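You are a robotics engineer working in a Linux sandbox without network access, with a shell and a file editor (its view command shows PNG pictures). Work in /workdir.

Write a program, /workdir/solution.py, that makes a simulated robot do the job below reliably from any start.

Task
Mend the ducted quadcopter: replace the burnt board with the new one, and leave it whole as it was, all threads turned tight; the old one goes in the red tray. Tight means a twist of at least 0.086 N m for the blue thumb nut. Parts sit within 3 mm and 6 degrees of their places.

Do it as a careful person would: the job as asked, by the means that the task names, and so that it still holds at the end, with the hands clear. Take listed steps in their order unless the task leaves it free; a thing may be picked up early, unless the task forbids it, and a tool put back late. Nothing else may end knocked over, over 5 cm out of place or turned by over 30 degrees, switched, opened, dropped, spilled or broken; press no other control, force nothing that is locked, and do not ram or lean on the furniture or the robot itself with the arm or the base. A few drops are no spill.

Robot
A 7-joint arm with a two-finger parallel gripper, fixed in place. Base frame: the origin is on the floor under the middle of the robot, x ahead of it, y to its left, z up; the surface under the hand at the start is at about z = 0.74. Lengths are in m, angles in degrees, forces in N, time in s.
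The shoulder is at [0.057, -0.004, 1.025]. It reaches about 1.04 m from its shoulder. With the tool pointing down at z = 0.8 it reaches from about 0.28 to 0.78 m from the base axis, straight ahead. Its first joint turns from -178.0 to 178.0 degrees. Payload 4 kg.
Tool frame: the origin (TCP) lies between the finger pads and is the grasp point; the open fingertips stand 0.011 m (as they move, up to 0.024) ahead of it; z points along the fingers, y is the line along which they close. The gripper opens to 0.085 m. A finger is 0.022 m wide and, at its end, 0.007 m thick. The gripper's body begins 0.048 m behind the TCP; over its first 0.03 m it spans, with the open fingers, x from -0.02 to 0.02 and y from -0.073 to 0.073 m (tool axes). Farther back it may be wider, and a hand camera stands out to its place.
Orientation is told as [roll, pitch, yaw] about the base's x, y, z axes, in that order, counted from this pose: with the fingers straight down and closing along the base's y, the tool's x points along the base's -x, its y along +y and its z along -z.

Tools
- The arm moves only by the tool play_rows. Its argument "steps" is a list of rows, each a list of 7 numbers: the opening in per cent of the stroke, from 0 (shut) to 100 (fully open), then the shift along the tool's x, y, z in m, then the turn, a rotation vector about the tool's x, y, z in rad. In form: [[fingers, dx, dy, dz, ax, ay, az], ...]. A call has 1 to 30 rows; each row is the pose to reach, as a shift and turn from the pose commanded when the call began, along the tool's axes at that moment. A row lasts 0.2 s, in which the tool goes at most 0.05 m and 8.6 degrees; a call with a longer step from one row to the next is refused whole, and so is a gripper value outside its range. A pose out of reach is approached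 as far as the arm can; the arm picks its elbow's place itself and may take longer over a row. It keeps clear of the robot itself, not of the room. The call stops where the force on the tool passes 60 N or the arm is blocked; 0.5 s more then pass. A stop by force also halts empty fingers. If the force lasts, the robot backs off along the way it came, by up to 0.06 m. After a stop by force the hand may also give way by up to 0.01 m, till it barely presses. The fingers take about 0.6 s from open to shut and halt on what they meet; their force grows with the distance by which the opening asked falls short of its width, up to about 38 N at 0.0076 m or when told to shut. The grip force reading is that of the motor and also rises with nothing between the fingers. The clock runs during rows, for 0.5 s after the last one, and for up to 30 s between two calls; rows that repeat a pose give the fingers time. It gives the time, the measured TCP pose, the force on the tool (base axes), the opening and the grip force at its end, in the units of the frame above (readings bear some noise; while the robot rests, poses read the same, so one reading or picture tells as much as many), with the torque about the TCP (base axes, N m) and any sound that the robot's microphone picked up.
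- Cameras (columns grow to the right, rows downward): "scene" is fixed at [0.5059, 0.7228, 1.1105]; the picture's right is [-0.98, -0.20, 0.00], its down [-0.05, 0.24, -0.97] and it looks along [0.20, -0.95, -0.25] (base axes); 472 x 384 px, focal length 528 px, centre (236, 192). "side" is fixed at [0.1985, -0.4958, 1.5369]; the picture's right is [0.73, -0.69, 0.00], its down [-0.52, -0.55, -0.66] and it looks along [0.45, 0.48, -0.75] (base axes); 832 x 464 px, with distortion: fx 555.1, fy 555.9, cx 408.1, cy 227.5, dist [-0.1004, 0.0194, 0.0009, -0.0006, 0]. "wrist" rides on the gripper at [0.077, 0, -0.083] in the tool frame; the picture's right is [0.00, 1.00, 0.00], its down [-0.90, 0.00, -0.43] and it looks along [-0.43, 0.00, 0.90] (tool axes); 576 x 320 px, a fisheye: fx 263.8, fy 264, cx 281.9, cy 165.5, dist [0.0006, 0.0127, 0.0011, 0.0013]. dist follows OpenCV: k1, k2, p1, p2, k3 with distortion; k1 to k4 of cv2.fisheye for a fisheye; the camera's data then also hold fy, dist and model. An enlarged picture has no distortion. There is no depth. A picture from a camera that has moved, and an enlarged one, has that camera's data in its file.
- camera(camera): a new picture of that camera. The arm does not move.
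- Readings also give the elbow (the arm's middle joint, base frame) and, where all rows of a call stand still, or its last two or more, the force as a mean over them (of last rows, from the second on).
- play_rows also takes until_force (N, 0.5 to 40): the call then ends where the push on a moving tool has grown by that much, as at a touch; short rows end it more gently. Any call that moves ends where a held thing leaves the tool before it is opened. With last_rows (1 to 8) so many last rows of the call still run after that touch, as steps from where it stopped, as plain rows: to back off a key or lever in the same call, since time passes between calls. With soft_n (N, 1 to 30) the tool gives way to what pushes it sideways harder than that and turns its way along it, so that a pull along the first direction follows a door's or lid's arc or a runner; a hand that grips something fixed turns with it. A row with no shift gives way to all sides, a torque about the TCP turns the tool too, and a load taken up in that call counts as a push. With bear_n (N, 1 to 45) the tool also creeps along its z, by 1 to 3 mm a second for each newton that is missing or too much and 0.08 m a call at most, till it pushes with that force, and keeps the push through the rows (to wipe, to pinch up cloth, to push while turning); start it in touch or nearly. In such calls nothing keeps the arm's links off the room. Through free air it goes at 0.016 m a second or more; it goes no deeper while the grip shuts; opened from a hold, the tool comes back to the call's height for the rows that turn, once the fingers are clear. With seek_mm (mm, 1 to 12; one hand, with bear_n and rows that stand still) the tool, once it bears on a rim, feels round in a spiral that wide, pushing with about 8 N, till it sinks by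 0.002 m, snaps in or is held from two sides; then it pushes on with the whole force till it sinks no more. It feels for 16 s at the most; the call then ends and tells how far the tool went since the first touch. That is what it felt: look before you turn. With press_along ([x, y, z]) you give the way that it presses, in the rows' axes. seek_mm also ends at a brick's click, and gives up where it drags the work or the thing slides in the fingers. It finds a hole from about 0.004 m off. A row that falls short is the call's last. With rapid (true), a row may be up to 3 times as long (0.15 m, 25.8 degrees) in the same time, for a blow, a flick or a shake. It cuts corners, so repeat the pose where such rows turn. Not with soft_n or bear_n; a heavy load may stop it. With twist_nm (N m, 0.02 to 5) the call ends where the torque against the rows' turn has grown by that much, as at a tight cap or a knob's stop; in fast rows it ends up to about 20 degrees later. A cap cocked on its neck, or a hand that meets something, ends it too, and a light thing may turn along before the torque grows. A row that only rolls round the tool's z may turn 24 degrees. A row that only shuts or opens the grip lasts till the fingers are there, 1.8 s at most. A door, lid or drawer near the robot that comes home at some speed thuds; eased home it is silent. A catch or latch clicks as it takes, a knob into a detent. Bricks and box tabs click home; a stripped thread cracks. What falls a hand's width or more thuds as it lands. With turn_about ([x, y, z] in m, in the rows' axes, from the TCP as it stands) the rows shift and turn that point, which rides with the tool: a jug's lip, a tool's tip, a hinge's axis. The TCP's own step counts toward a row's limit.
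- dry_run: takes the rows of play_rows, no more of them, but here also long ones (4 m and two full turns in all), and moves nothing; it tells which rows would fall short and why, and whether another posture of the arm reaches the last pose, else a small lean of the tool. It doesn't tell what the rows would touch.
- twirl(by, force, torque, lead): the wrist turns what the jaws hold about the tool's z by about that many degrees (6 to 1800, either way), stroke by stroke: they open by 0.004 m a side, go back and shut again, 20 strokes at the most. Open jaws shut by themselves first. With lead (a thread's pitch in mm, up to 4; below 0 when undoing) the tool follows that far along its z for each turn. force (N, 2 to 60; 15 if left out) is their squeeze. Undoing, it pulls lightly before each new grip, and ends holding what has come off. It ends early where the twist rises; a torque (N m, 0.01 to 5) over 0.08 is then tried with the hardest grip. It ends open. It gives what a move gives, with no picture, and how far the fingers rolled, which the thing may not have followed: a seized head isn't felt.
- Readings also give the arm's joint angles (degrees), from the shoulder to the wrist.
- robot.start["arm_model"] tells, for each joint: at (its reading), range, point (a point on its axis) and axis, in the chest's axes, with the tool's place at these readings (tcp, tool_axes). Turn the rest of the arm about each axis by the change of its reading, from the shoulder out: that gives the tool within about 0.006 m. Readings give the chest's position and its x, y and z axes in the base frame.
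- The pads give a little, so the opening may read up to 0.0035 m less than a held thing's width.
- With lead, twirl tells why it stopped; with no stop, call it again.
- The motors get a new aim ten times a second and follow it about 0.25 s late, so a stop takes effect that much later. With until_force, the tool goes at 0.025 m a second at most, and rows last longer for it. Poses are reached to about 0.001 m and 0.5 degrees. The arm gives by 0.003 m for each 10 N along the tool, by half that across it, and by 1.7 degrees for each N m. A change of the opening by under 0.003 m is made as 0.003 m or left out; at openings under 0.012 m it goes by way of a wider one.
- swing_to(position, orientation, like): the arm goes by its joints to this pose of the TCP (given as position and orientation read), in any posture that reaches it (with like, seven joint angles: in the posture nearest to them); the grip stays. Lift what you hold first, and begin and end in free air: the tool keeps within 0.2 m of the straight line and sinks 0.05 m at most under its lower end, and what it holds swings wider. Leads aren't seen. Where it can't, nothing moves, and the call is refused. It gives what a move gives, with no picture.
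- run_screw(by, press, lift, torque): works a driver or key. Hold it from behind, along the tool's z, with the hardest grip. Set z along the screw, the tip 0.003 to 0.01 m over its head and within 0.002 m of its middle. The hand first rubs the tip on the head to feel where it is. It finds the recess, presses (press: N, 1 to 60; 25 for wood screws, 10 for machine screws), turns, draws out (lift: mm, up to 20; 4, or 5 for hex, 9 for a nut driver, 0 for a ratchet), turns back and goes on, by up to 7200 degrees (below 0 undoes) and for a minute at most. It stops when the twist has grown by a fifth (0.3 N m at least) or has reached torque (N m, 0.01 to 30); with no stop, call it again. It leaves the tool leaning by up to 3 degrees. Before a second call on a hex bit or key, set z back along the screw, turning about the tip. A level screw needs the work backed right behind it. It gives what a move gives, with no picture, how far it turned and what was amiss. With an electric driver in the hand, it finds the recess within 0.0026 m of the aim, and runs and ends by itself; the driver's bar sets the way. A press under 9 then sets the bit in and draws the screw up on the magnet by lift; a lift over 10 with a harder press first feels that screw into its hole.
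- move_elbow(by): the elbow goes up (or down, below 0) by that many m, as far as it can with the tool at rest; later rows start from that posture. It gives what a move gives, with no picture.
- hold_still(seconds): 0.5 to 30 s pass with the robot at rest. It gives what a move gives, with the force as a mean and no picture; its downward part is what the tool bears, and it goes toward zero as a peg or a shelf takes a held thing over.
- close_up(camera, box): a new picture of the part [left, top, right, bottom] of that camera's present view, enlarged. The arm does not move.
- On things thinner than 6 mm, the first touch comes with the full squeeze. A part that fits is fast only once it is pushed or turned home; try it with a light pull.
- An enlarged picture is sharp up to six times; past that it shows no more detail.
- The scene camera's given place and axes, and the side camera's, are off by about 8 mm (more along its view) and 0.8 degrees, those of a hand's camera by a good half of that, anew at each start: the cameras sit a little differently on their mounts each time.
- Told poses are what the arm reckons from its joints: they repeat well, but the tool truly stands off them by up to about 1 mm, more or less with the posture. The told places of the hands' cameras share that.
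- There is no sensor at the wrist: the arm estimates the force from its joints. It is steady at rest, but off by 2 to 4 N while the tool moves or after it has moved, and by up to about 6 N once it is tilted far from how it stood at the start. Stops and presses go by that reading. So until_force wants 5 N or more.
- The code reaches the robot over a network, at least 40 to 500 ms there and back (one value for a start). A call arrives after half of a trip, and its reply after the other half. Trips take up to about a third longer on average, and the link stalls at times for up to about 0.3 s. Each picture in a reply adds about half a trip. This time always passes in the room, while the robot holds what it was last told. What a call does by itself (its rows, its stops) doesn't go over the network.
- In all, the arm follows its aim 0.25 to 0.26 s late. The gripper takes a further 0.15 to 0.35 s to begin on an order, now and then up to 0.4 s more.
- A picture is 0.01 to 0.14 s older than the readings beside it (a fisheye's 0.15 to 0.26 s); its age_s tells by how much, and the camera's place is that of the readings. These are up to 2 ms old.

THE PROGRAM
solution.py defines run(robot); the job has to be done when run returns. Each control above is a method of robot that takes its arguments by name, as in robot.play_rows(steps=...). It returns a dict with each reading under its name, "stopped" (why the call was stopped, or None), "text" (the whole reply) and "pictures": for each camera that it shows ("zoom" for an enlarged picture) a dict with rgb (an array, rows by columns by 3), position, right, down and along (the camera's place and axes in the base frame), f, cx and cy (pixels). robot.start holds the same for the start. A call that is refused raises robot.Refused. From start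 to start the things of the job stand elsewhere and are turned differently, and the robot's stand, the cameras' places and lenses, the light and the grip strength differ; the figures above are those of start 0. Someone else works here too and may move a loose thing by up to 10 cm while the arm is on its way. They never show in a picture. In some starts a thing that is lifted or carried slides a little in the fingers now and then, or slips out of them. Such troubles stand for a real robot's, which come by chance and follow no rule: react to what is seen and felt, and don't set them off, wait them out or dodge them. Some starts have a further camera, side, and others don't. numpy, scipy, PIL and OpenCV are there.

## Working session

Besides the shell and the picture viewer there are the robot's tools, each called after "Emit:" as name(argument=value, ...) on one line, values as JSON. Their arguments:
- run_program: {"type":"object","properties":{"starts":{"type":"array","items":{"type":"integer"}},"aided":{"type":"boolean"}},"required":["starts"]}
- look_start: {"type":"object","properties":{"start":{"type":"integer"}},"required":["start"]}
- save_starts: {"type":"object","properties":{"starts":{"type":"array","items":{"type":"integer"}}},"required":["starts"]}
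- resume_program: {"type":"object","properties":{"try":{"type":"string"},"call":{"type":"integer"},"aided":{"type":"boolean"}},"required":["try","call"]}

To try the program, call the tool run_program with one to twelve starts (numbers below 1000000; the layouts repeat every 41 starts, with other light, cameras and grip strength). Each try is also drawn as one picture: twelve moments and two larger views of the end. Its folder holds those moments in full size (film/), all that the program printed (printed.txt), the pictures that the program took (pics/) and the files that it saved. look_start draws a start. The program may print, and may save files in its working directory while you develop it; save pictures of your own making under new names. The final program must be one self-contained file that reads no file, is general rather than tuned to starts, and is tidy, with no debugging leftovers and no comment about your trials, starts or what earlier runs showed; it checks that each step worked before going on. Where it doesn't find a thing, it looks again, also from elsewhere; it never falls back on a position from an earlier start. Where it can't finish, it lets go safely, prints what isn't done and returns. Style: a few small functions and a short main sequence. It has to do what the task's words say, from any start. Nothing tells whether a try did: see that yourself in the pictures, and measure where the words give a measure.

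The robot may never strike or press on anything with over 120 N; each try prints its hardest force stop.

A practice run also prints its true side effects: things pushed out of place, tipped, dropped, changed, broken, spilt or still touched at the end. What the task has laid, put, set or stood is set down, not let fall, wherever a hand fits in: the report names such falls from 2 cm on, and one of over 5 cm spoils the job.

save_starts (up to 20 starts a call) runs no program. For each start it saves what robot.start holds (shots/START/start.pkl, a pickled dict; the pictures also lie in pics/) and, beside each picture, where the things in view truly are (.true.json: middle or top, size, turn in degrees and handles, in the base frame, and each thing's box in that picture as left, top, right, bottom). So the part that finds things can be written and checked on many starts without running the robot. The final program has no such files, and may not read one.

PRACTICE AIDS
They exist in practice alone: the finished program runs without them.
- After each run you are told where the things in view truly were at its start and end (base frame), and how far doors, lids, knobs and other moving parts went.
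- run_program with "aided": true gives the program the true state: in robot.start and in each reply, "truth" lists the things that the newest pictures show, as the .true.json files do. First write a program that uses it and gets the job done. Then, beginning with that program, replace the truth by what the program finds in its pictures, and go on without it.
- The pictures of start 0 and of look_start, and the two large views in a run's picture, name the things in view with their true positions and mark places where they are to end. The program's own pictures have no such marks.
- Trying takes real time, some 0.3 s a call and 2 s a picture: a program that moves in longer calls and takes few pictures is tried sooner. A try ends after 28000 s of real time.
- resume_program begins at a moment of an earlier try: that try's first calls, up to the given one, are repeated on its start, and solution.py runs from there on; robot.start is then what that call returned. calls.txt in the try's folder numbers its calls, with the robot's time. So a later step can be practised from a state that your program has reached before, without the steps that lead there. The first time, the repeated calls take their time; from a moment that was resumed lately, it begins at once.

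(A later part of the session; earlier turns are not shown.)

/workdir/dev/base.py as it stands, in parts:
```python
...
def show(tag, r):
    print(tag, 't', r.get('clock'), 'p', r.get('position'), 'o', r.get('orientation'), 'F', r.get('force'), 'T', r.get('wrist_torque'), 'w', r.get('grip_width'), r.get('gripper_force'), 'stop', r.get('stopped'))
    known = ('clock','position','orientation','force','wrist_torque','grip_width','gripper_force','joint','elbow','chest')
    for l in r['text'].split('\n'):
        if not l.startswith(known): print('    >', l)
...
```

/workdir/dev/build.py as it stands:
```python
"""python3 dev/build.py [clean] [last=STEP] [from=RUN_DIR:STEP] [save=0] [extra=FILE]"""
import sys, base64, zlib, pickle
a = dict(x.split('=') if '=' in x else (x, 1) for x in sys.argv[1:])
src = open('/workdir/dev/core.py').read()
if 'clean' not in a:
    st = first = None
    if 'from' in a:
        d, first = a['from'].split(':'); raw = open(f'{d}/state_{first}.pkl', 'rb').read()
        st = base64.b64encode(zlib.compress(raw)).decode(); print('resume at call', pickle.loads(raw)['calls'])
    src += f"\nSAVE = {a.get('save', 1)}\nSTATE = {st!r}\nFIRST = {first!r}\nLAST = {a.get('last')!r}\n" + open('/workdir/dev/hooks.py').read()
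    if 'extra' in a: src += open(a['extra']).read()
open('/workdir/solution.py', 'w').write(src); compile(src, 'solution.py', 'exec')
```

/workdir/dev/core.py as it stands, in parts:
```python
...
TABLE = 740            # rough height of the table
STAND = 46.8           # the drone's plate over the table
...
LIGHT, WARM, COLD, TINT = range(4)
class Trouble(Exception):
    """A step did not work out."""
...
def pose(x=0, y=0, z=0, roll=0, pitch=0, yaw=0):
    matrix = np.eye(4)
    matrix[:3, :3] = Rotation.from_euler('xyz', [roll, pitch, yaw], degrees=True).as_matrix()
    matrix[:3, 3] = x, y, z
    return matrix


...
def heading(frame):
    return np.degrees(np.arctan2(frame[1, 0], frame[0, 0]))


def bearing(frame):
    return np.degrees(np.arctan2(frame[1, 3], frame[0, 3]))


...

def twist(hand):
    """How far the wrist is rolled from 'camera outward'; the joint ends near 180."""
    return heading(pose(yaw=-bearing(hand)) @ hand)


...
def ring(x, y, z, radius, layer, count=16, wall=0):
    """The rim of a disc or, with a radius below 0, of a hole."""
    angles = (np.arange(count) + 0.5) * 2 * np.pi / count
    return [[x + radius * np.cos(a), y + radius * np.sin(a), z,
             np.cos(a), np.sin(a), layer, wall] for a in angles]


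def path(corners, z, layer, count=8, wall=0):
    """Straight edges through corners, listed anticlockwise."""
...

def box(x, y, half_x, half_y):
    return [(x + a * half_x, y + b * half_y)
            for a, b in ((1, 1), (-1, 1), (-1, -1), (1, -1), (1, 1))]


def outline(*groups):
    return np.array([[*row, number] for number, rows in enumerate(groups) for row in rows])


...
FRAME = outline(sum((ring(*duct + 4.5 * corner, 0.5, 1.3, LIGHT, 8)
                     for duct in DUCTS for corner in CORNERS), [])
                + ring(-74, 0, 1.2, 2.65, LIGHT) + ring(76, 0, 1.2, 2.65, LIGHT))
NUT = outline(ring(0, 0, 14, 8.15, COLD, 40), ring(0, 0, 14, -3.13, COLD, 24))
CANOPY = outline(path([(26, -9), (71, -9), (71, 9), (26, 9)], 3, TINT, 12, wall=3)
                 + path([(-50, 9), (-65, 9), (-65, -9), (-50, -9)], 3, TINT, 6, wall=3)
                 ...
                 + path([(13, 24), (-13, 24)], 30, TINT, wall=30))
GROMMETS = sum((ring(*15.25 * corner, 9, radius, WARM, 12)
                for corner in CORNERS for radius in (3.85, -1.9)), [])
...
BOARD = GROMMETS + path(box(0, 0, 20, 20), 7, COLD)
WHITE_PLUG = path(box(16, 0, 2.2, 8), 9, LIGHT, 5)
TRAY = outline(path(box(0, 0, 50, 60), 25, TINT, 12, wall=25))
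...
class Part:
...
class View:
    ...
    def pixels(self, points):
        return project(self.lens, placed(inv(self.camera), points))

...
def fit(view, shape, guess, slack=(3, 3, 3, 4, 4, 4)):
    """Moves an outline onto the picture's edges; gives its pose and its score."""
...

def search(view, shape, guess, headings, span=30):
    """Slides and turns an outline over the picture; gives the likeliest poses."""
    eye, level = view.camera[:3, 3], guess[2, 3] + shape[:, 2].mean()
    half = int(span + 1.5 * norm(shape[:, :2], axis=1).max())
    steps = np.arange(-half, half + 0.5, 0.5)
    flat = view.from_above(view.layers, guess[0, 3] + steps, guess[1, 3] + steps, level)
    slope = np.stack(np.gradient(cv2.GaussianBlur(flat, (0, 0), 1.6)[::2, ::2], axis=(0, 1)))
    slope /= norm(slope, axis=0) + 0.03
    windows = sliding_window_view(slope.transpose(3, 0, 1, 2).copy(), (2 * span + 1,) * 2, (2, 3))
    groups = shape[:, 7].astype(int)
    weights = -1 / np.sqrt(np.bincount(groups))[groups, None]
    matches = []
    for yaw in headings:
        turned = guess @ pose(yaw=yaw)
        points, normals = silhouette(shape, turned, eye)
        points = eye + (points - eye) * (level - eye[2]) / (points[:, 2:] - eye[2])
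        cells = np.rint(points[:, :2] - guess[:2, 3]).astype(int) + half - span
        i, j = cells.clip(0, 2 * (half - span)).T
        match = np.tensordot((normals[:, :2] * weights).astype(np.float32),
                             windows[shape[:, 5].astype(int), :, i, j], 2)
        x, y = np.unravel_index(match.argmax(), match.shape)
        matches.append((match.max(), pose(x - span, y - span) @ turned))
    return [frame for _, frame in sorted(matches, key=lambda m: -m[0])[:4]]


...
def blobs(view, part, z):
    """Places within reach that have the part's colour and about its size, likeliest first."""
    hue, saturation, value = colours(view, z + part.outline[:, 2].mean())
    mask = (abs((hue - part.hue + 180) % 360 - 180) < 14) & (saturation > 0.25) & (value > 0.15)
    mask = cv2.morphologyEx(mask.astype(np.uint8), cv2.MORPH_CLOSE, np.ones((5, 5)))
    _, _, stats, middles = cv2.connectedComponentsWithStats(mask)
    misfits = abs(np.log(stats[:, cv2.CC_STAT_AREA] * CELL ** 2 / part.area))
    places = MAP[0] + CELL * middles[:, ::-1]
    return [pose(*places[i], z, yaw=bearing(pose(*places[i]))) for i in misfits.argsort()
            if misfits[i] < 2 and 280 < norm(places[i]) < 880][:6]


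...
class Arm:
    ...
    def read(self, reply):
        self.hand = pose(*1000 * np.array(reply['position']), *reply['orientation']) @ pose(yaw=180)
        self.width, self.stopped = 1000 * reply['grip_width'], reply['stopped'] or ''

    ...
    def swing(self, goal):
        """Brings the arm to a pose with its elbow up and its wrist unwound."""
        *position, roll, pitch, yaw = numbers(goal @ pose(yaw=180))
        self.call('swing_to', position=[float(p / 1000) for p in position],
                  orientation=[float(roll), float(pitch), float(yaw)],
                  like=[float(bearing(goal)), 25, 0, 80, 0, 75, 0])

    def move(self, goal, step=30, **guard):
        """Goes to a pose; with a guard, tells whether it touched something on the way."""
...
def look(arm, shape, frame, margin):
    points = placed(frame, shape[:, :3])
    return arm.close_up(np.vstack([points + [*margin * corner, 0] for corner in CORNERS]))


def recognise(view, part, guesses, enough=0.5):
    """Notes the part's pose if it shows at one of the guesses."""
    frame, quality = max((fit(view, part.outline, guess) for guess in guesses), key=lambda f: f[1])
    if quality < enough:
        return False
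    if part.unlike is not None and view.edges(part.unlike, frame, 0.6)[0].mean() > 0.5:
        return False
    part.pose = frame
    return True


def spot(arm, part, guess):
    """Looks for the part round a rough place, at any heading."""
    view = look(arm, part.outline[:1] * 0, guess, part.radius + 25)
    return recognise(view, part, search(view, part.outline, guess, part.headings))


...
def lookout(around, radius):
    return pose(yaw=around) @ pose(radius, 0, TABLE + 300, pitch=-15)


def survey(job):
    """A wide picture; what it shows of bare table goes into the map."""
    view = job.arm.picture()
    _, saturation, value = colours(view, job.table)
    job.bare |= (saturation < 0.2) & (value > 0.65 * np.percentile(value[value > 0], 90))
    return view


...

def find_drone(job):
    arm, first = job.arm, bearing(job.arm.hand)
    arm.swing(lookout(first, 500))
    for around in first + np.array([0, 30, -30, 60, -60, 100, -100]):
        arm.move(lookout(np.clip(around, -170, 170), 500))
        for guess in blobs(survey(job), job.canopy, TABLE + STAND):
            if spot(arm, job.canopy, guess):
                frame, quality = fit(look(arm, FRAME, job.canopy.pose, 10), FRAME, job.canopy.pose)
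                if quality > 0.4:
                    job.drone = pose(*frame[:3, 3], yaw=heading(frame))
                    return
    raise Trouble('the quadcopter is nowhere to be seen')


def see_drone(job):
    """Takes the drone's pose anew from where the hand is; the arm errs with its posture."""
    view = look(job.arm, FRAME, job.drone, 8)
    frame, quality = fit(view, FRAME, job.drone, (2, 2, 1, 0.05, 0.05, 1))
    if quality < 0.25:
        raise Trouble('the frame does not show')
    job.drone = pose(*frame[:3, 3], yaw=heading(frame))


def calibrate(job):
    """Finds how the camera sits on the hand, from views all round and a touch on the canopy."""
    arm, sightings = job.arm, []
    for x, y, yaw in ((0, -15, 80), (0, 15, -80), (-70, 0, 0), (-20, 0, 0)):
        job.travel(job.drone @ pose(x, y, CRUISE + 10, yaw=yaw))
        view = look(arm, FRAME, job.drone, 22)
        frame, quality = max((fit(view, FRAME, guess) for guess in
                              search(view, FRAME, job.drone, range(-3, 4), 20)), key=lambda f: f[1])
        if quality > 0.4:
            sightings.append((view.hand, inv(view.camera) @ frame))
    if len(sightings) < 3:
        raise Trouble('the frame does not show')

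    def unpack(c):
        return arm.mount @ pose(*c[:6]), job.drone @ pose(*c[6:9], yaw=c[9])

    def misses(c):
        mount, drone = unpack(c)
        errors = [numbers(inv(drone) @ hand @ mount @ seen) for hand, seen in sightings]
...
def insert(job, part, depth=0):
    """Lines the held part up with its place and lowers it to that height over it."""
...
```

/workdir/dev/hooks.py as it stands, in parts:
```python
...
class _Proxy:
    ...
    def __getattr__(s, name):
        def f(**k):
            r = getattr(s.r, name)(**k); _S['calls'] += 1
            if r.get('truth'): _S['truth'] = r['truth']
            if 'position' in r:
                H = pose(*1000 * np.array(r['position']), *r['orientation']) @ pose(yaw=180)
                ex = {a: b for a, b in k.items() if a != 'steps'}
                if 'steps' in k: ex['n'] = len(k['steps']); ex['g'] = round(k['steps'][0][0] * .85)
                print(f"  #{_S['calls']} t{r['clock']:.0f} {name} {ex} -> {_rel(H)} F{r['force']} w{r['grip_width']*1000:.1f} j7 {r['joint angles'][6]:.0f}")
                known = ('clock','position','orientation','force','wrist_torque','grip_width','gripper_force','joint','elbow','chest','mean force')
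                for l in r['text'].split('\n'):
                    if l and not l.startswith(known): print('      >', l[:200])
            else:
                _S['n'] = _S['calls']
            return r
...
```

View /tmp/m.png

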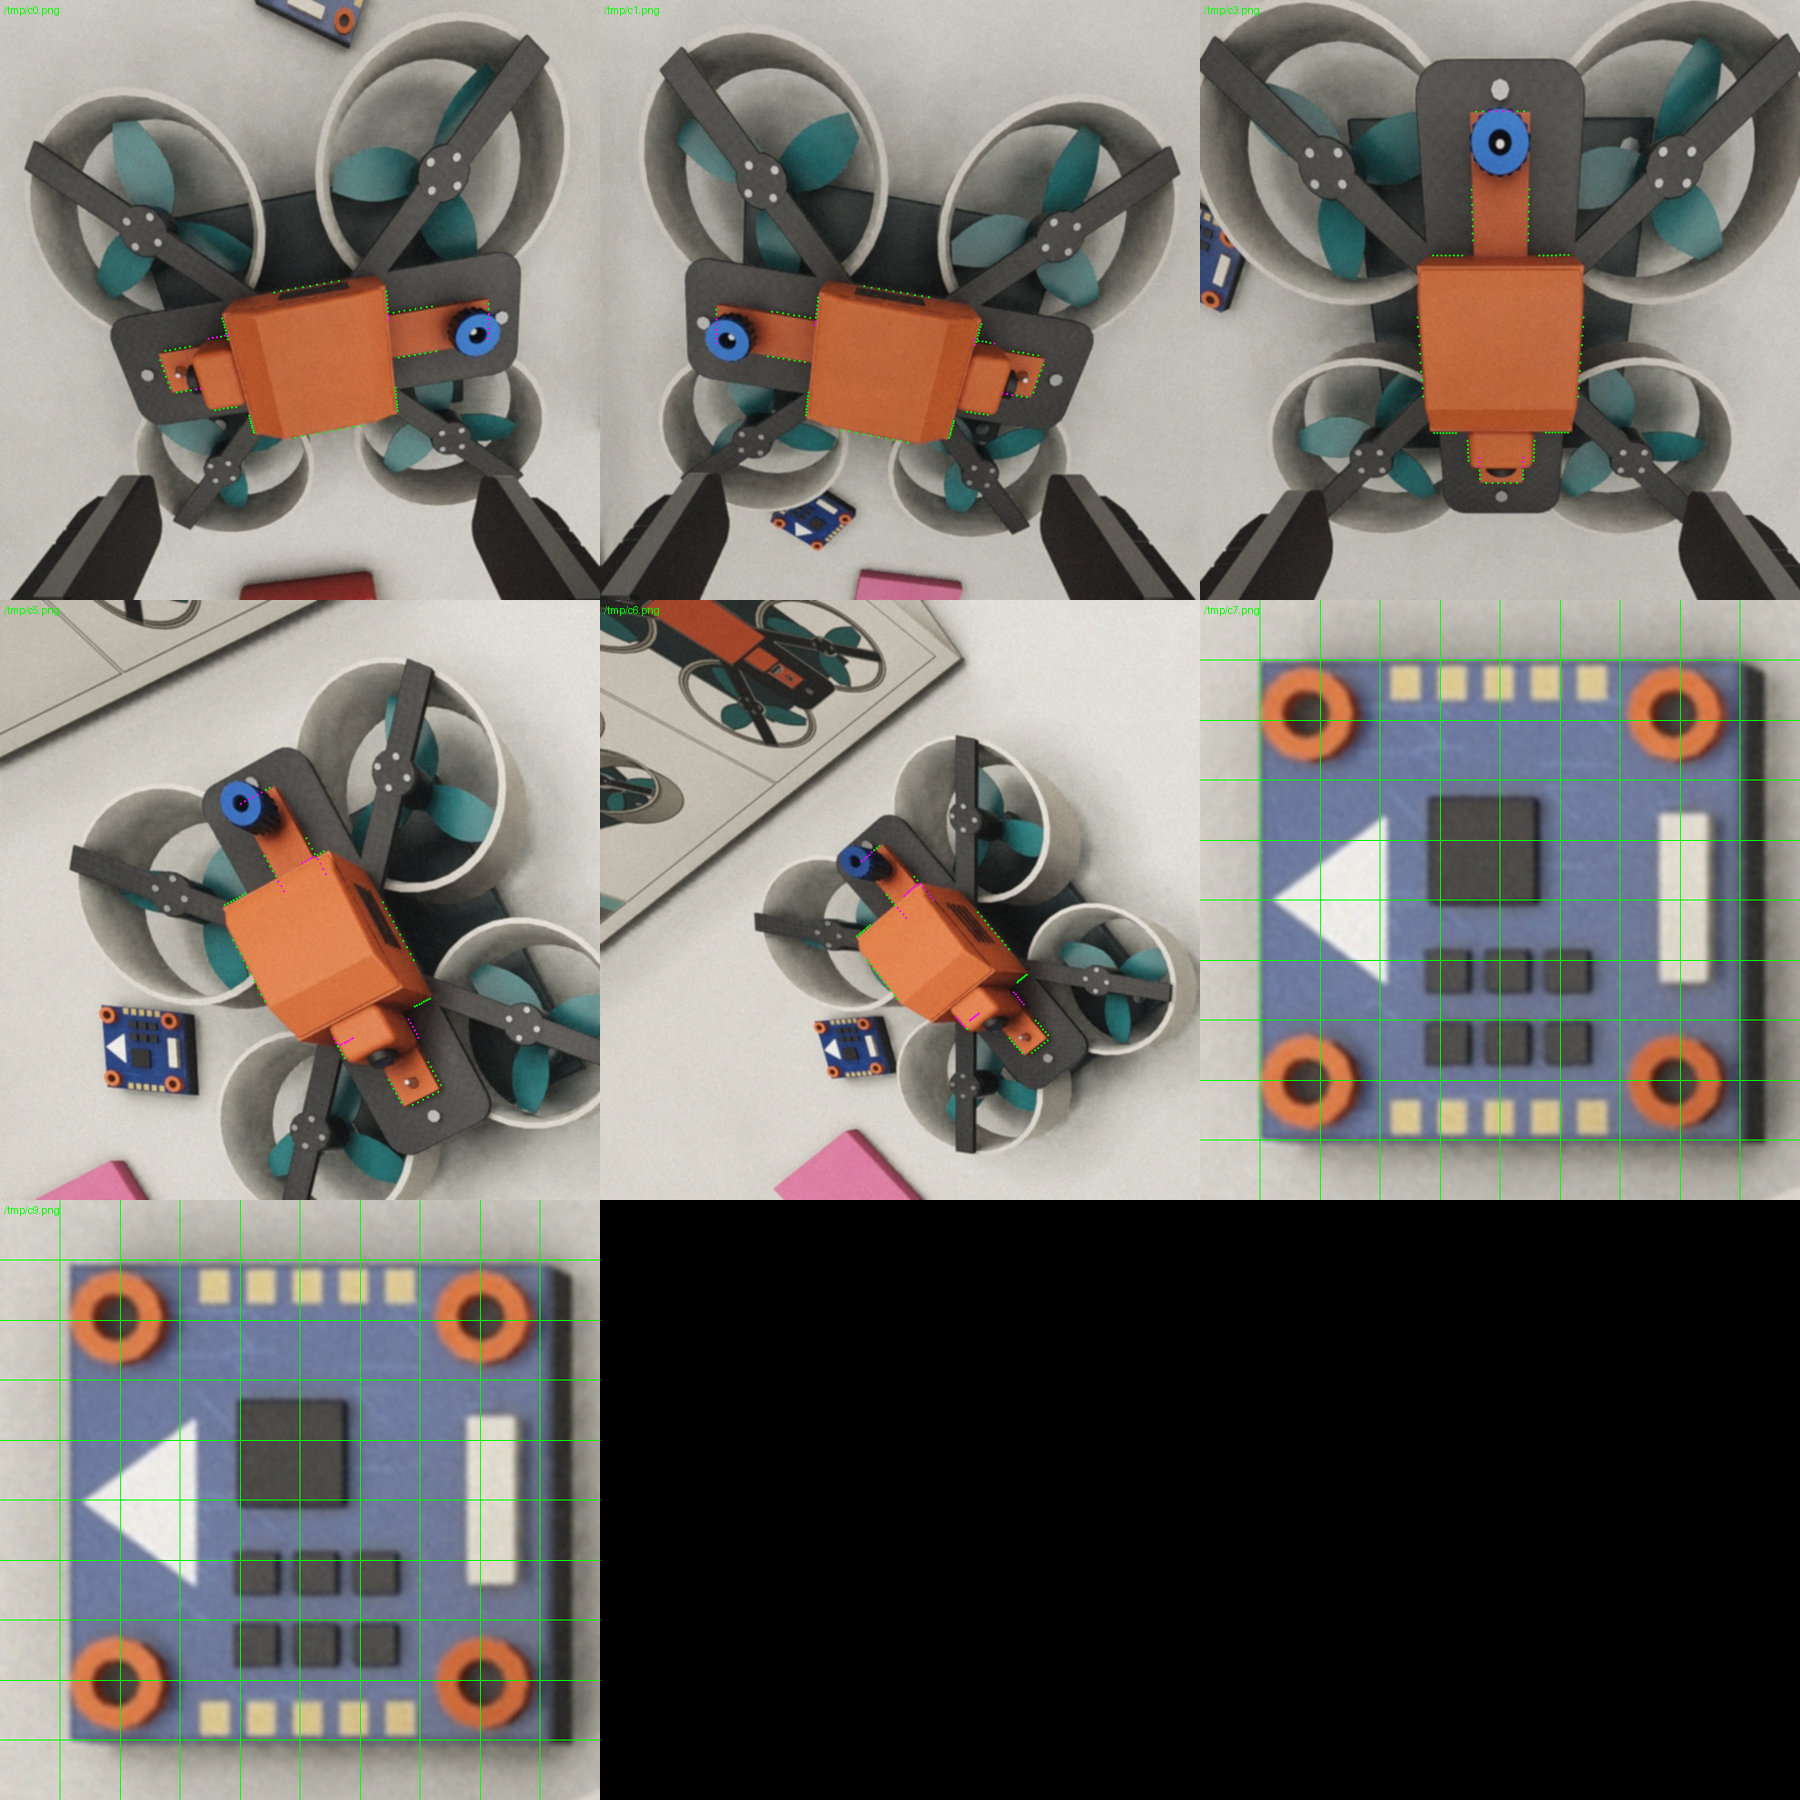

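```bash
cd /workdir; python3 - <<'E'
s=open('dev/core.py').read()
a=s.index("CANOPY = outline("); b=s.index("GROMMETS =")
s=s[:a]+'''SHELL = (mirrored(path([(71.1, 0), (71.1, 9.1)], 3, TINT, 4, wall=3)
                  + path([(71, 9.1), (31, 9.1)], 3, TINT, 12, wall=3)
                  + path([(28.9, 11), (28.9, 25)], 22.4, TINT, 6, wall=22.4)
                  + path([(18, 25.6), (0, 25.6)], 26.5, TINT, 4, wall=26.5)
                  + path([(2, 25.6), (-16, 25.6)], 27.6, TINT, 4, wall=27.6)
                  + path([(-28.9, 25), (-28.9, 14)], 22.4, TINT, 6, wall=22.4)
                  + path([(-32, 12.1), (-44, 12.1)], 20.4, TINT, 6, wall=17)
                  + path([(-52, 9.1), (-65.2, 9.1), (-65.2, 0)], 3, TINT, 4, wall=3)))
CANOPY = outline(SHELL + ring(62, 0, 3, -2.9, TINT, 12, wall=3)
                 + ring(-58, 0, 3, -2.4, TINT, 8, wall=3))
WHOLE = outline(SHELL, ring(62, 0, 17, 8.15, COLD, 24))
'''+s[b:]
s=s.replace('''def box(x, y, half_x''','''def mirrored(rows):
    return rows + (np.array(rows) * [1, -1, 1, 1, -1, 1, 1]).tolist()


def box(x, y, half_x''')
s=s.replace("box(16, 0, 2.2, 8), 9, LIGHT, 5","box(15.8, 0, 2.1, 7), 9, LIGHT, 5")
s=s.replace('''    return [frame for _, frame in sorted(matches, key=lambda m: -m[0])[:4]]
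''','''    peaks = [match for k, match in enumerate(matches)
             if match[0] >= max(matches[k - 1][0], matches[(k + 1) % len(matches)][0])]
    return [frame for _, frame in sorted(peaks, key=lambda match: -match[0])[:4]]
''')
s=s.replace("(saturation > 0.25) & (value > 0.15)","(saturation > 0.25) & (value > 0.25)")
s=s.replace('''    return [pose(*places[i], z, yaw=bearing(pose(*places[i]))) for i in misfits.argsort()
            if misfits[i] < 2 and 280 < norm(places[i]) < 880][:6]
''','''    sideways = abs(view.pixels(np.insert(places, 2, z, axis=1))[:, 0] - view.lens['cx'])
    return [pose(*places[i], z, yaw=bearing(pose(*places[i]))) for i in misfits.argsort()
            if misfits[i] < 2 and 280 < norm(places[i]) < 880 and sideways[i] < 220][:6]
''')
a=s.index("def find_drone"); b=s.index("def see_drone")
s=s[:a]+'''def seek_frame(arm, guess):
    """The frame's pose from the heads of its screws, and the view; None if they do not show."""
    view = look(arm, FRAME, guess, 15)
    frame, quality = best_fit(view, FRAME, search(view, FRAME, guess, range(-4, 5), 15))
    return frame if quality > 0.6 else None


def find_drone(job):
    arm, first = job.arm, bearing(job.arm.hand)
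    whole = Part('quadcopter', WHOLE, 22, 4000, 72, range(0, 360, 3))
    arm.swing(lookout(first, 500))
    for around in first + np.array([0, 30, -30, 60, -60, 100, -100]):
        arm.move(lookout(np.clip(around, -170, 170), 500))
        for guess in blobs(survey(job), whole, TABLE + STAND):
            if spot(arm, whole, guess) and (frame := seek_frame(arm, whole.pose)) is not None:
                job.drone = level(frame)
                return
    raise Trouble('the quadcopter is nowhere to be seen')


'''+s[b:]
s=s.replace("""    \"\"\"The frame's pose from the heads of its screws, and the view; None if they do not show.\"\"\"""","""    \"\"\"The frame's pose from the heads of its screws, or None if they do not show.\"\"\"""")
s=s.replace("    job.drone = pose(*frame[:3, 3], yaw=heading(frame))\n\n\ndef calibrate","    job.drone = level(frame)\n\n\ndef calibrate")
s=s.replace('''def twist(hand):''','''def level(frame):
    return pose(*frame[:3, 3], yaw=heading(frame))


def twist(hand):''')
s=s.replace("eye, level = view.camera","eye, height = view.camera").replace("guess[1, 3] + steps, level)","guess[1, 3] + steps, height)").replace("(level - eye[2])","(height - eye[2])")
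s=s.replace('''        view = look(arm, FRAME, job.drone, 22)
        frame, quality = max((fit(view, FRAME, guess) for guess in
                              search(view, FRAME, job.drone, range(-3, 4), 20)), key=lambda f: f[1])
        if quality > 0.4:
            sightings.append((view.hand, inv(view.camera) @ frame))
''','''        if (frame := seek_frame(arm, job.drone)) is not None:
            sightings.append((arm.hand, inv(arm.hand @ arm.mount) @ frame))
''')
s=s.replace("(-70, 0, 0), (-20, 0, 0)","(-60, 0, 0), (-10, 0, 0)")
s=s.replace('''def search(view''','''def best_fit(view, shape, guesses):
    return max((fit(view, shape, guess) for guess in guesses), key=lambda result: result[1])


def search(view''')
s=s.replace("max((fit(view, part.outline, guess) for guess in guesses), key=lambda f: f[1])","best_fit(view, part.outline, guesses)")
open('dev/core.py','w').write(s)
h=open('dev/hooks.py').read()
h=h.replace("ex = {a: b for a, b in k.items() if a != 'steps'}","ex = {a: b for a, b in k.items() if a not in ('steps', 'position', 'orientation', 'like')}")
open('dev/hooks.py','w').write(h)
E
python3 dev/build.py last=get_bearings
```

```text
(no output)
```

Emit:
run_program(starts=[6,9,10,15,16,18,19,20,27,12,4,26], aided=true)

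```text
start 6: the program ran to its end; ended at 40 s after 27 calls; force stops 0; side effects: none; picture: runs/010_start6/film.png
truly, at the start (base frame, m): new board middle [0.728, -0.05, 0.744], turned 176.0 degrees; orange canopy middle [0.613, 0.035, 0.802], turned -90.0 degrees; blue thumb nut middle [0.672, 0.035, 0.797], turned -90.0 degrees; red tray top [0.57, -0.215, 0.743], turned -90.0 degrees; red tray middle [0.57, -0.215, 0.752], turned -90.0 degrees; antistatic pad middle [0.56, 0.255, 0.744], turned -90.0 degrees
truly, at the end (base frame, m): new board middle [0.728, -0.05, 0.744], turned 176.0 degrees; orange canopy middle [0.613, 0.035, 0.802], turned -90.0 degrees; blue thumb nut middle [0.672, 0.035, 0.797], turned -90.0 degrees; red tray top [0.57, -0.215, 0.743], turned -90.0 degrees; antistatic pad middle [0.56, 0.255, 0.744], turned -90.0 degrees; red tray middle [0.57, -0.215, 0.752], turned -90.0 degrees; leaflet middle [0.893, -0.005, 0.873], turned -91.0 degrees
17   -8.75  255.46   -0.1   -15.      3.1 ] F[-0.4, -0.4, 1.0] w85.1 j7 -2
  #14 t18 play_rows {'n': 11, 'g': 85} -> [  0.65 -14.58  77.76   0.     0.2   80.1 ] F[-0.8, 0.4, 0.4] w85.1 j7 62
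    fit v15 n160 q0.93 [0.93] res0.037 at [ 4.09  5.61  0.03 -0.14 -0.24 -0.04] moved [ 0.11 -0.4   0.03 -0.14 -0.24 -0.04]
    fit v15 n160 q0.44 [0.37] res0.070 at [ 8.93  1.59  0.53 -0.12 -0.2   4.55] moved [ 0.97  0.5   0.53 -0.12 -0.2   0.55]
  #16 t24 play_rows {'n': 22, 'g': 85} -> [ -0.75  14.71  77.66   0.1    0.4  -80.1 ] F[-0.1, -0.4, -0.4] w85.1 j7 -76
    fit v17 n160 q0.89 [0.88] res0.057 at [-4.68  3.53 -0.71 -0.46  0.13  0.14] moved [ 0.33  0.54 -0.71 -0.46  0.13  0.14]
    fit v17 n160 q0.41 [0.41] res0.161 at [-9.31  7.76 -0.55 -0.72 -0.22  4.47] moved [-0.23  0.8  -0.55 -0.72 -0.22  0.47]
  #18 t27 play_rows {'n': 11, 'g': 85} -> [-60.5   -0.79  78.26  -0.3   -0.2   -0.  ] F[0.8, 0.7, 0.9] w85.1 j7 -8
    fit v19 n160 q0.90 [0.9] res0.034 at [-0.34  0.83 -0.3  -0.2   0.06  0.01] moved [-0.34 -0.17 -0.3  -0.2   0.06  0.01]
    fit v19 n160 q0.33 [0.31] res0.078 at [ 4.45  5.34 -0.39 -0.73  0.37 -4.41] moved [ 0.44  0.36 -0.39 -0.73  0.37 -0.41]
  #20 t28 play_rows {'n': 2, 'g': 85} -> [-9.1   1.09 77.66  0.1   0.3  -0.1 ] F[-1.1, -0.4, 1.1] w85.1 j7 -8
    fit v21 n160 q0.92 [0.92] res0.044 at [ 0.86  1.41 -0.12 -0.21 -0.07  0.09] moved [-0.13  0.41 -0.12 -0.21 -0.07  0.09]
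    fit v21 n160 q0.44 [0.43] res0.197 at [ 5.17 -3.16 -0.41 -0.17  0.15 -4.48] moved [ 0.17 -0.17 -0.41 -0.17  0.15 -0.48]
  #22 t30 play_rows {'n': 4, 'g': 12} -> [-8.65 -4.39 83.74  0.1   0.1  -0.5 ] F[-1.2, -0.3, 1.2] w12.3 j7 -8
  #23 t31 play_rows {'n': 1, 'g': 12} -> [ 0.66 -0.52 73.94 -0.    0.1   0.  ] F[0.6, -0.5, 0.4] w12.3 j7 -8
  #24 t34 play_rows {'until_force': 7, 'n': 22, 'g': 12} -> [-0.24 -0.22 61.64  0.1   0.2   0.  ] F[0.1, 0.8, 0.8] w12.3 j7 -8
      > stopped in row 13: the force on the tool changed by as much as was asked; the commanded pose now lies on the row's line, as far along as the tool got
  #25 t35 play_rows {'n': 1, 'g': 12} -> [-0.14 -1.22 67.31  0.1   0.1   0.  ] F[0.3, -0.5, -0.9] w12.3 j7 -7
  #26 t38 play_rows {'n': 4, 'g': 85} -> [ 0.06 -1.32 67.71  0.1   0.1   0.5 ] F[0.0, 0.2, -1.3] w85.1 j7 -7
   mount change [-4.11  1.5  -1.35 -0.07 -0.04 -0.4 ] drone [610.54  35.42 786.49   0.     0.     0.2 ]
  #27 t40 play_rows {'n': 8, 'g': 85} -> [-112.75   -4.73  253.41   -0.3   -15.      2.9 ] F[0.4, 1.3, -0.4] w85.1 j7 -4
The quadcopter is mended.

start 9: the program ran to its end; ended at 45 s after 26 calls; force stops 0; side effects: none; picture: runs/010_start9/film.png
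truly, at the start (base frame, m): new board middle [0.572, 0.017, 0.75], turned -155.0 degrees; orange canopy middle [0.663, -0.115, 0.802], turned -90.0 degrees; blue thumb nut middle [0.722, -0.115, 0.797], turned -90.0 degrees; red tray top [0.62, -0.365, 0.743], turned -90.0 degrees; antistatic pad middle [0.599, 0.063, 0.744], turned -104.0 degrees
truly, at the end (base frame, m): new board middle [0.572, 0.017, 0.75], turned -155.0 degrees; orange canopy middle [0.663, -0.115, 0.802], turned -90.0 degrees; blue thumb nut middle [0.722, -0.115, 0.797], turned -90.0 degrees; red tray top [0.62, -0.365, 0.743], turned -90.0 degrees; antistatic pad middle [0.599, 0.063, 0.744], turned -104.0 degrees; red tray middle [0.62, -0.365, 0.752], turned -90.0 degrees
.2    39.59  258.07    0.1   -15.3    -9.91] F[-0.1, 0.0, -0.4] w85.3 j7 2
  #13 t20 play_rows {'n': 13, 'g': 85} -> [ -0.21 -15.26  77.17   0.2   -0.1   80.09] F[-0.3, 0.1, 0.9] w85.3 j7 81
    fit v14 n160 q0.94 [0.94] res0.036 at [ 0.06  2.97 -1.09  0.35 -0.62  0.15] moved [ 0.07 -0.03 -1.09  0.35 -0.62  0.15]
    fit v14 n160 q0.42 [0.42] res0.105 at [-4.5   7.32 -1.58  0.4  -0.64 -4.43] moved [-0.43 -0.7  -1.58  0.4  -0.64 -0.43]
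  #15 t26 play_rows {'n': 22, 'g': 85} -> [ -0.21  15.04  78.07  -0.1    0.1  -80.31] F[0.1, -1.3, -0.1] w85.3 j7 -63
    fit v16 n160 q0.94 [0.94] res0.035 at [-3.86  3.77 -1.37 -0.39  0.22  0.08] moved [ 0.15  0.78 -1.37 -0.39  0.22  0.08]
    fit v16 n160 q0.47 [0.46] res0.160 at [-8.52 -0.54 -1.5  -0.2   0.   -4.51] moved [-0.55  0.45 -1.5  -0.2   0.   -0.51]
  #17 t30 play_rows {'n': 11, 'g': 85} -> [-60.16  -0.56  78.07  -0.3   -0.2    0.39] F[1.3, 0.2, -0.3] w85.3 j7 8
    fit v18 n160 q0.90 [0.9] res0.022 at [-2.63  1.74 -1.04 -0.38 -0.4   0.07] moved [-0.62 -0.26 -1.04 -0.38 -0.4   0.07]
    fit v18 n160 q0.34 [0.34] res0.089 at [ 2.15  6.24 -1.14 -0.83 -0.1  -4.35] moved [ 0.15  0.24 -1.14 -0.83 -0.1  -0.35]
  #19 t31 play_rows {'n': 2, 'g': 85} -> [-9.76  0.31 77.47 -0.    0.1  -0.21] F[-0.7, -0.4, 0.7] w85.3 j7 8
    fit v20 n160 q0.94 [0.94] res0.034 at [-2.67  1.77 -1.5  -0.43 -0.46  0.12] moved [-0.66 -0.22 -1.5  -0.43 -0.46  0.12]
    fit v20 n160 q0.46 [0.46] res0.153 at [ 1.63 -2.84 -1.73 -0.24 -0.23 -4.44] moved [-0.39  0.13 -1.73 -0.24 -0.23 -0.44]
  #21 t35 play_rows {'n': 4, 'g': 12} -> [-8.21 -3.5  79.77  0.    0.   -0.31] F[-0.8, -0.3, 0.8] w12.5 j7 8
  #22 t36 play_rows {'n': 1, 'g': 12} -> [ 0.89 -0.08 74.47  0.    0.    0.19] F[-1.9, 0.0, 0.8] w12.5 j7 8
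  #23 t39 play_rows {'until_force': 7, 'n': 22, 'g': 12} -> [ 0.19 -0.08 61.47  0.1   0.1   0.19] F[-0.1, 1.0, 2.3] w12.5 j7 8
      > stopped in row 13: the force on the tool changed by as much as was asked; the commanded pose now lies on the row's line, as far along as the tool got
  #24 t40 play_rows {'n': 1, 'g': 12} -> [-0.41  0.12 67.71  0.1   0.    0.19] F[-1.2, 0.4, -0.9] w12.5 j7 8
  #25 t43 play_rows {'n': 4, 'g': 85} -> [-0.21  0.02 67.81  0.1   0.    0.19] F[-1.2, 0.4, -0.8] w85.3 j7 8
   mount change [-0.84  1.13 -6.34 -0.41 -0.36 -0.17] drone [ 660.71 -114.72  786.99    0.      0.     -0.09]
  #26 t45 play_rows {'n': 9, 'g': 85} -> [-167.76   29.16  253.81   -0.2   -14.9    -9.71] F[0.3, 0.7, -0.4] w85.3 j7 0
The quadcopter is mended.

start 10: the program ran to its end; ended at 42 s after 26 calls; force stops 0; side effects: none; picture: runs/010_start10/film.png
truly, at the start (base frame, m): new board middle [0.576, 0.322, 0.744], turned 8.0 degrees; orange canopy middle [0.713, 0.085, 0.802], turned -90.0 degrees; blue thumb nut middle [0.772, 0.085, 0.797], turned -90.0 degrees; red tray top [0.67, -0.165, 0.743], turned -90.0 degrees; red tray middle [0.67, -0.165, 0.752], turned -90.0 degrees
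truly, at the end (base frame, m): new board middle [0.576, 0.322, 0.744], turned 8.0 degrees; orange canopy middle [0.713, 0.085, 0.802], turned -90.0 degrees; blue thumb nut middle [0.772, 0.085, 0.797], turned -90.0 degrees; red tray top [0.67, -0.165, 0.743], turned -90.0 degrees; red tray middle [0.67, -0.165, 0.752], turned -90.0 degrees; antistatic pad middle [0.66, 0.305, 0.744], turned -90.0 degrees
 0.3   -15.3     6.45] F[-0.4, -1.1, 1.0] w85.1 j7 -2
  #13 t19 play_rows {'n': 11, 'g': 85} -> [ -0.8  -15.41  77.43   0.     0.2   79.85] F[-1.4, -1.0, 0.5] w85.1 j7 61
    fit v14 n160 q0.93 [0.93] res0.039 at [ 4.38  5.52  1.15  0.21 -0.37 -0.01] moved [-0.62  0.52  1.15  0.21 -0.37 -0.01]
    fit v14 n160 q0.44 [0.38] res0.071 at [ 9.23  1.5   1.62  0.24 -0.35  4.58] moved [ 0.27  0.49  1.62  0.24 -0.35  0.58]
  #15 t25 play_rows {'n': 22, 'g': 85} -> [  0.03  15.09  77.13  -0.2    0.5  -79.75] F[-0.1, 0.0, 1.3] w85.1 j7 -88
    fit v16 n160 q0.94 [0.94] res0.033 at [-3.08  3.3   1.04 -0.34  0.18  0.  ] moved [-0.09 -0.7   1.04 -0.34  0.18  0.  ]
    fit v16 n160 q0.46 [0.44] res0.163 at [-7.77  7.37  1.25 -0.38  0.01  4.51] moved [ 0.25  0.34  1.25 -0.38  0.01  0.51]
  #17 t28 play_rows {'n': 11, 'g': 85} -> [-60.29   0.84  78.23  -0.4   -0.1   -0.25] F[0.4, -0.8, 0.3] w85.1 j7 -18
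    fit v18 n160 q0.90 [0.9] res0.025 at [ 1.1   1.21  1.2  -0.32 -0.27  0.12] moved [ 0.1   0.21  1.2  -0.32 -0.27  0.12]
    fit v18 n160 q0.33 [0.33] res0.060 at [-3.32  6.01  1.25 -0.73 -0.61 -4.28] moved [-0.32 -0.02  1.25 -0.73 -0.61 -0.28]
  #19 t29 play_rows {'n': 2, 'g': 85} -> [-10.09   0.59  77.33   0.1    0.     0.25] F[-1.9, -0.3, 0.4] w85.1 j7 -15
    fit v20 n160 q0.93 [0.93] res0.027 at [ 1.48  1.41  1.15 -0.27 -0.46  0.06] moved [ 0.48  0.41  1.15 -0.27 -0.46  0.06]
    fit v20 n160 q0.39 [0.37] res0.088 at [-3.09  6.11  1.13 -0.2  -0.9  -4.45] moved [-0.11  0.1   1.13 -0.2  -0.9  -0.45]
  #21 t31 play_rows {'n': 4, 'g': 12} -> [-10.45  -4.78  78.13   0.1   -0.1    0.06] F[-1.8, -0.4, 0.3] w11.5 j7 -15
  #22 t32 play_rows {'n': 1, 'g': 12} -> [-0.23 -0.22 74.33  0.1   0.   -0.04] F[-1.5, -0.6, 1.7] w11.5 j7 -14
  #23 t36 play_rows {'until_force': 7, 'n': 22, 'g': 12} -> [-0.03  0.08 53.43  0.    0.    0.06] F[-1.0, -0.4, 2.8] w11.8 j7 -16
      > stopped in row 19: the force on the tool changed by as much as was asked; the commanded pose now lies on the row's line, as far along as the tool got
  #24 t37 play_rows {'n': 1, 'g': 12} -> [-0.13  0.08 67.61  0.1   0.    0.06] F[0.2, 0.3, 0.5] w11.5 j7 -15
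  #25 t40 play_rows {'n': 4, 'g': 85} -> [-0.03 -0.02 68.01  0.1  -0.1   0.06] F[0.3, 0.3, 0.5] w84.7 j7 -15
   mount change [-3.14 -0.98  2.59 -0.29 -0.19 -0.26] drone [709.93  84.92 786.79   0.     0.     0.24]
  #26 t42 play_rows {'n': 10, 'g': 85} -> [-212.53  -24.33  253.81    0.1   -14.8     6.46] F[0.2, -1.2, -0.5] w84.7 j7 -8
The quadcopter is mended.

start 15: the program ran to its end; ended at 40 s after 26 calls; force stops 0; side effects: none; picture: runs/010_start15/film.png
truly, at the start (base frame, m): new board middle [0.564, 0.119, 0.744], turned 89.0 degrees; orange canopy middle [0.663, -0.015, 0.802], turned -90.0 degrees; blue thumb nut middle [0.722, -0.015, 0.797], turned -90.0 degrees; red tray top [0.62, -0.265, 0.743], turned -90.0 degrees; red tray middle [0.62, -0.265, 0.752], turned -90.0 degrees; leaflet middle [0.861, -0.001, 0.873], turned -85.0 degrees
truly, at the end (base frame, m): new board middle [0.564, 0.119, 0.744], turned 89.0 degrees; orange canopy middle [0.663, -0.015, 0.802], turned -90.0 degrees; blue thumb nut middle [0.722, -0.015, 0.797], turned -90.0 degrees; red tray top [0.62, -0.265, 0.743], turned -90.0 degrees; antistatic pad middle [0.61, 0.205, 0.744], turned -90.0 degrees; red tray middle [0.62, -0.265, 0.752], turned -90.0 degrees; leaflet middle [0.861, -0.001, 0.873], turned -85.0 degrees
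1  76.88   0.3    0.1   80.54] F[-1.1, -2.7, 0.4] w85.1 j7 67
    fit v14 n160 q0.93 [0.93] res0.022 at [-2.86  4.99 -0.74  0.59 -0.07  0.09] moved [ 0.16  0.   -0.74  0.59 -0.07  0.09]
    fit v14 n160 q0.43 [0.42] res0.150 at [ 1.78  9.3  -1.02  0.24  0.17 -4.43] moved [-0.13 -0.72 -1.02  0.24  0.17 -0.43]
  #15 t23 play_rows {'n': 22, 'g': 85} -> [  0.92  14.7   78.48   0.1    0.1  -80.26] F[-0.8, -0.5, 1.0] w85.1 j7 -77
    fit v16 n160 q0.93 [0.93] res0.071 at [-3.95 -2.56 -2.19 -1.23 -0.37 -0.09] moved [ 0.04  0.46 -2.19 -1.23 -0.37 -0.09]
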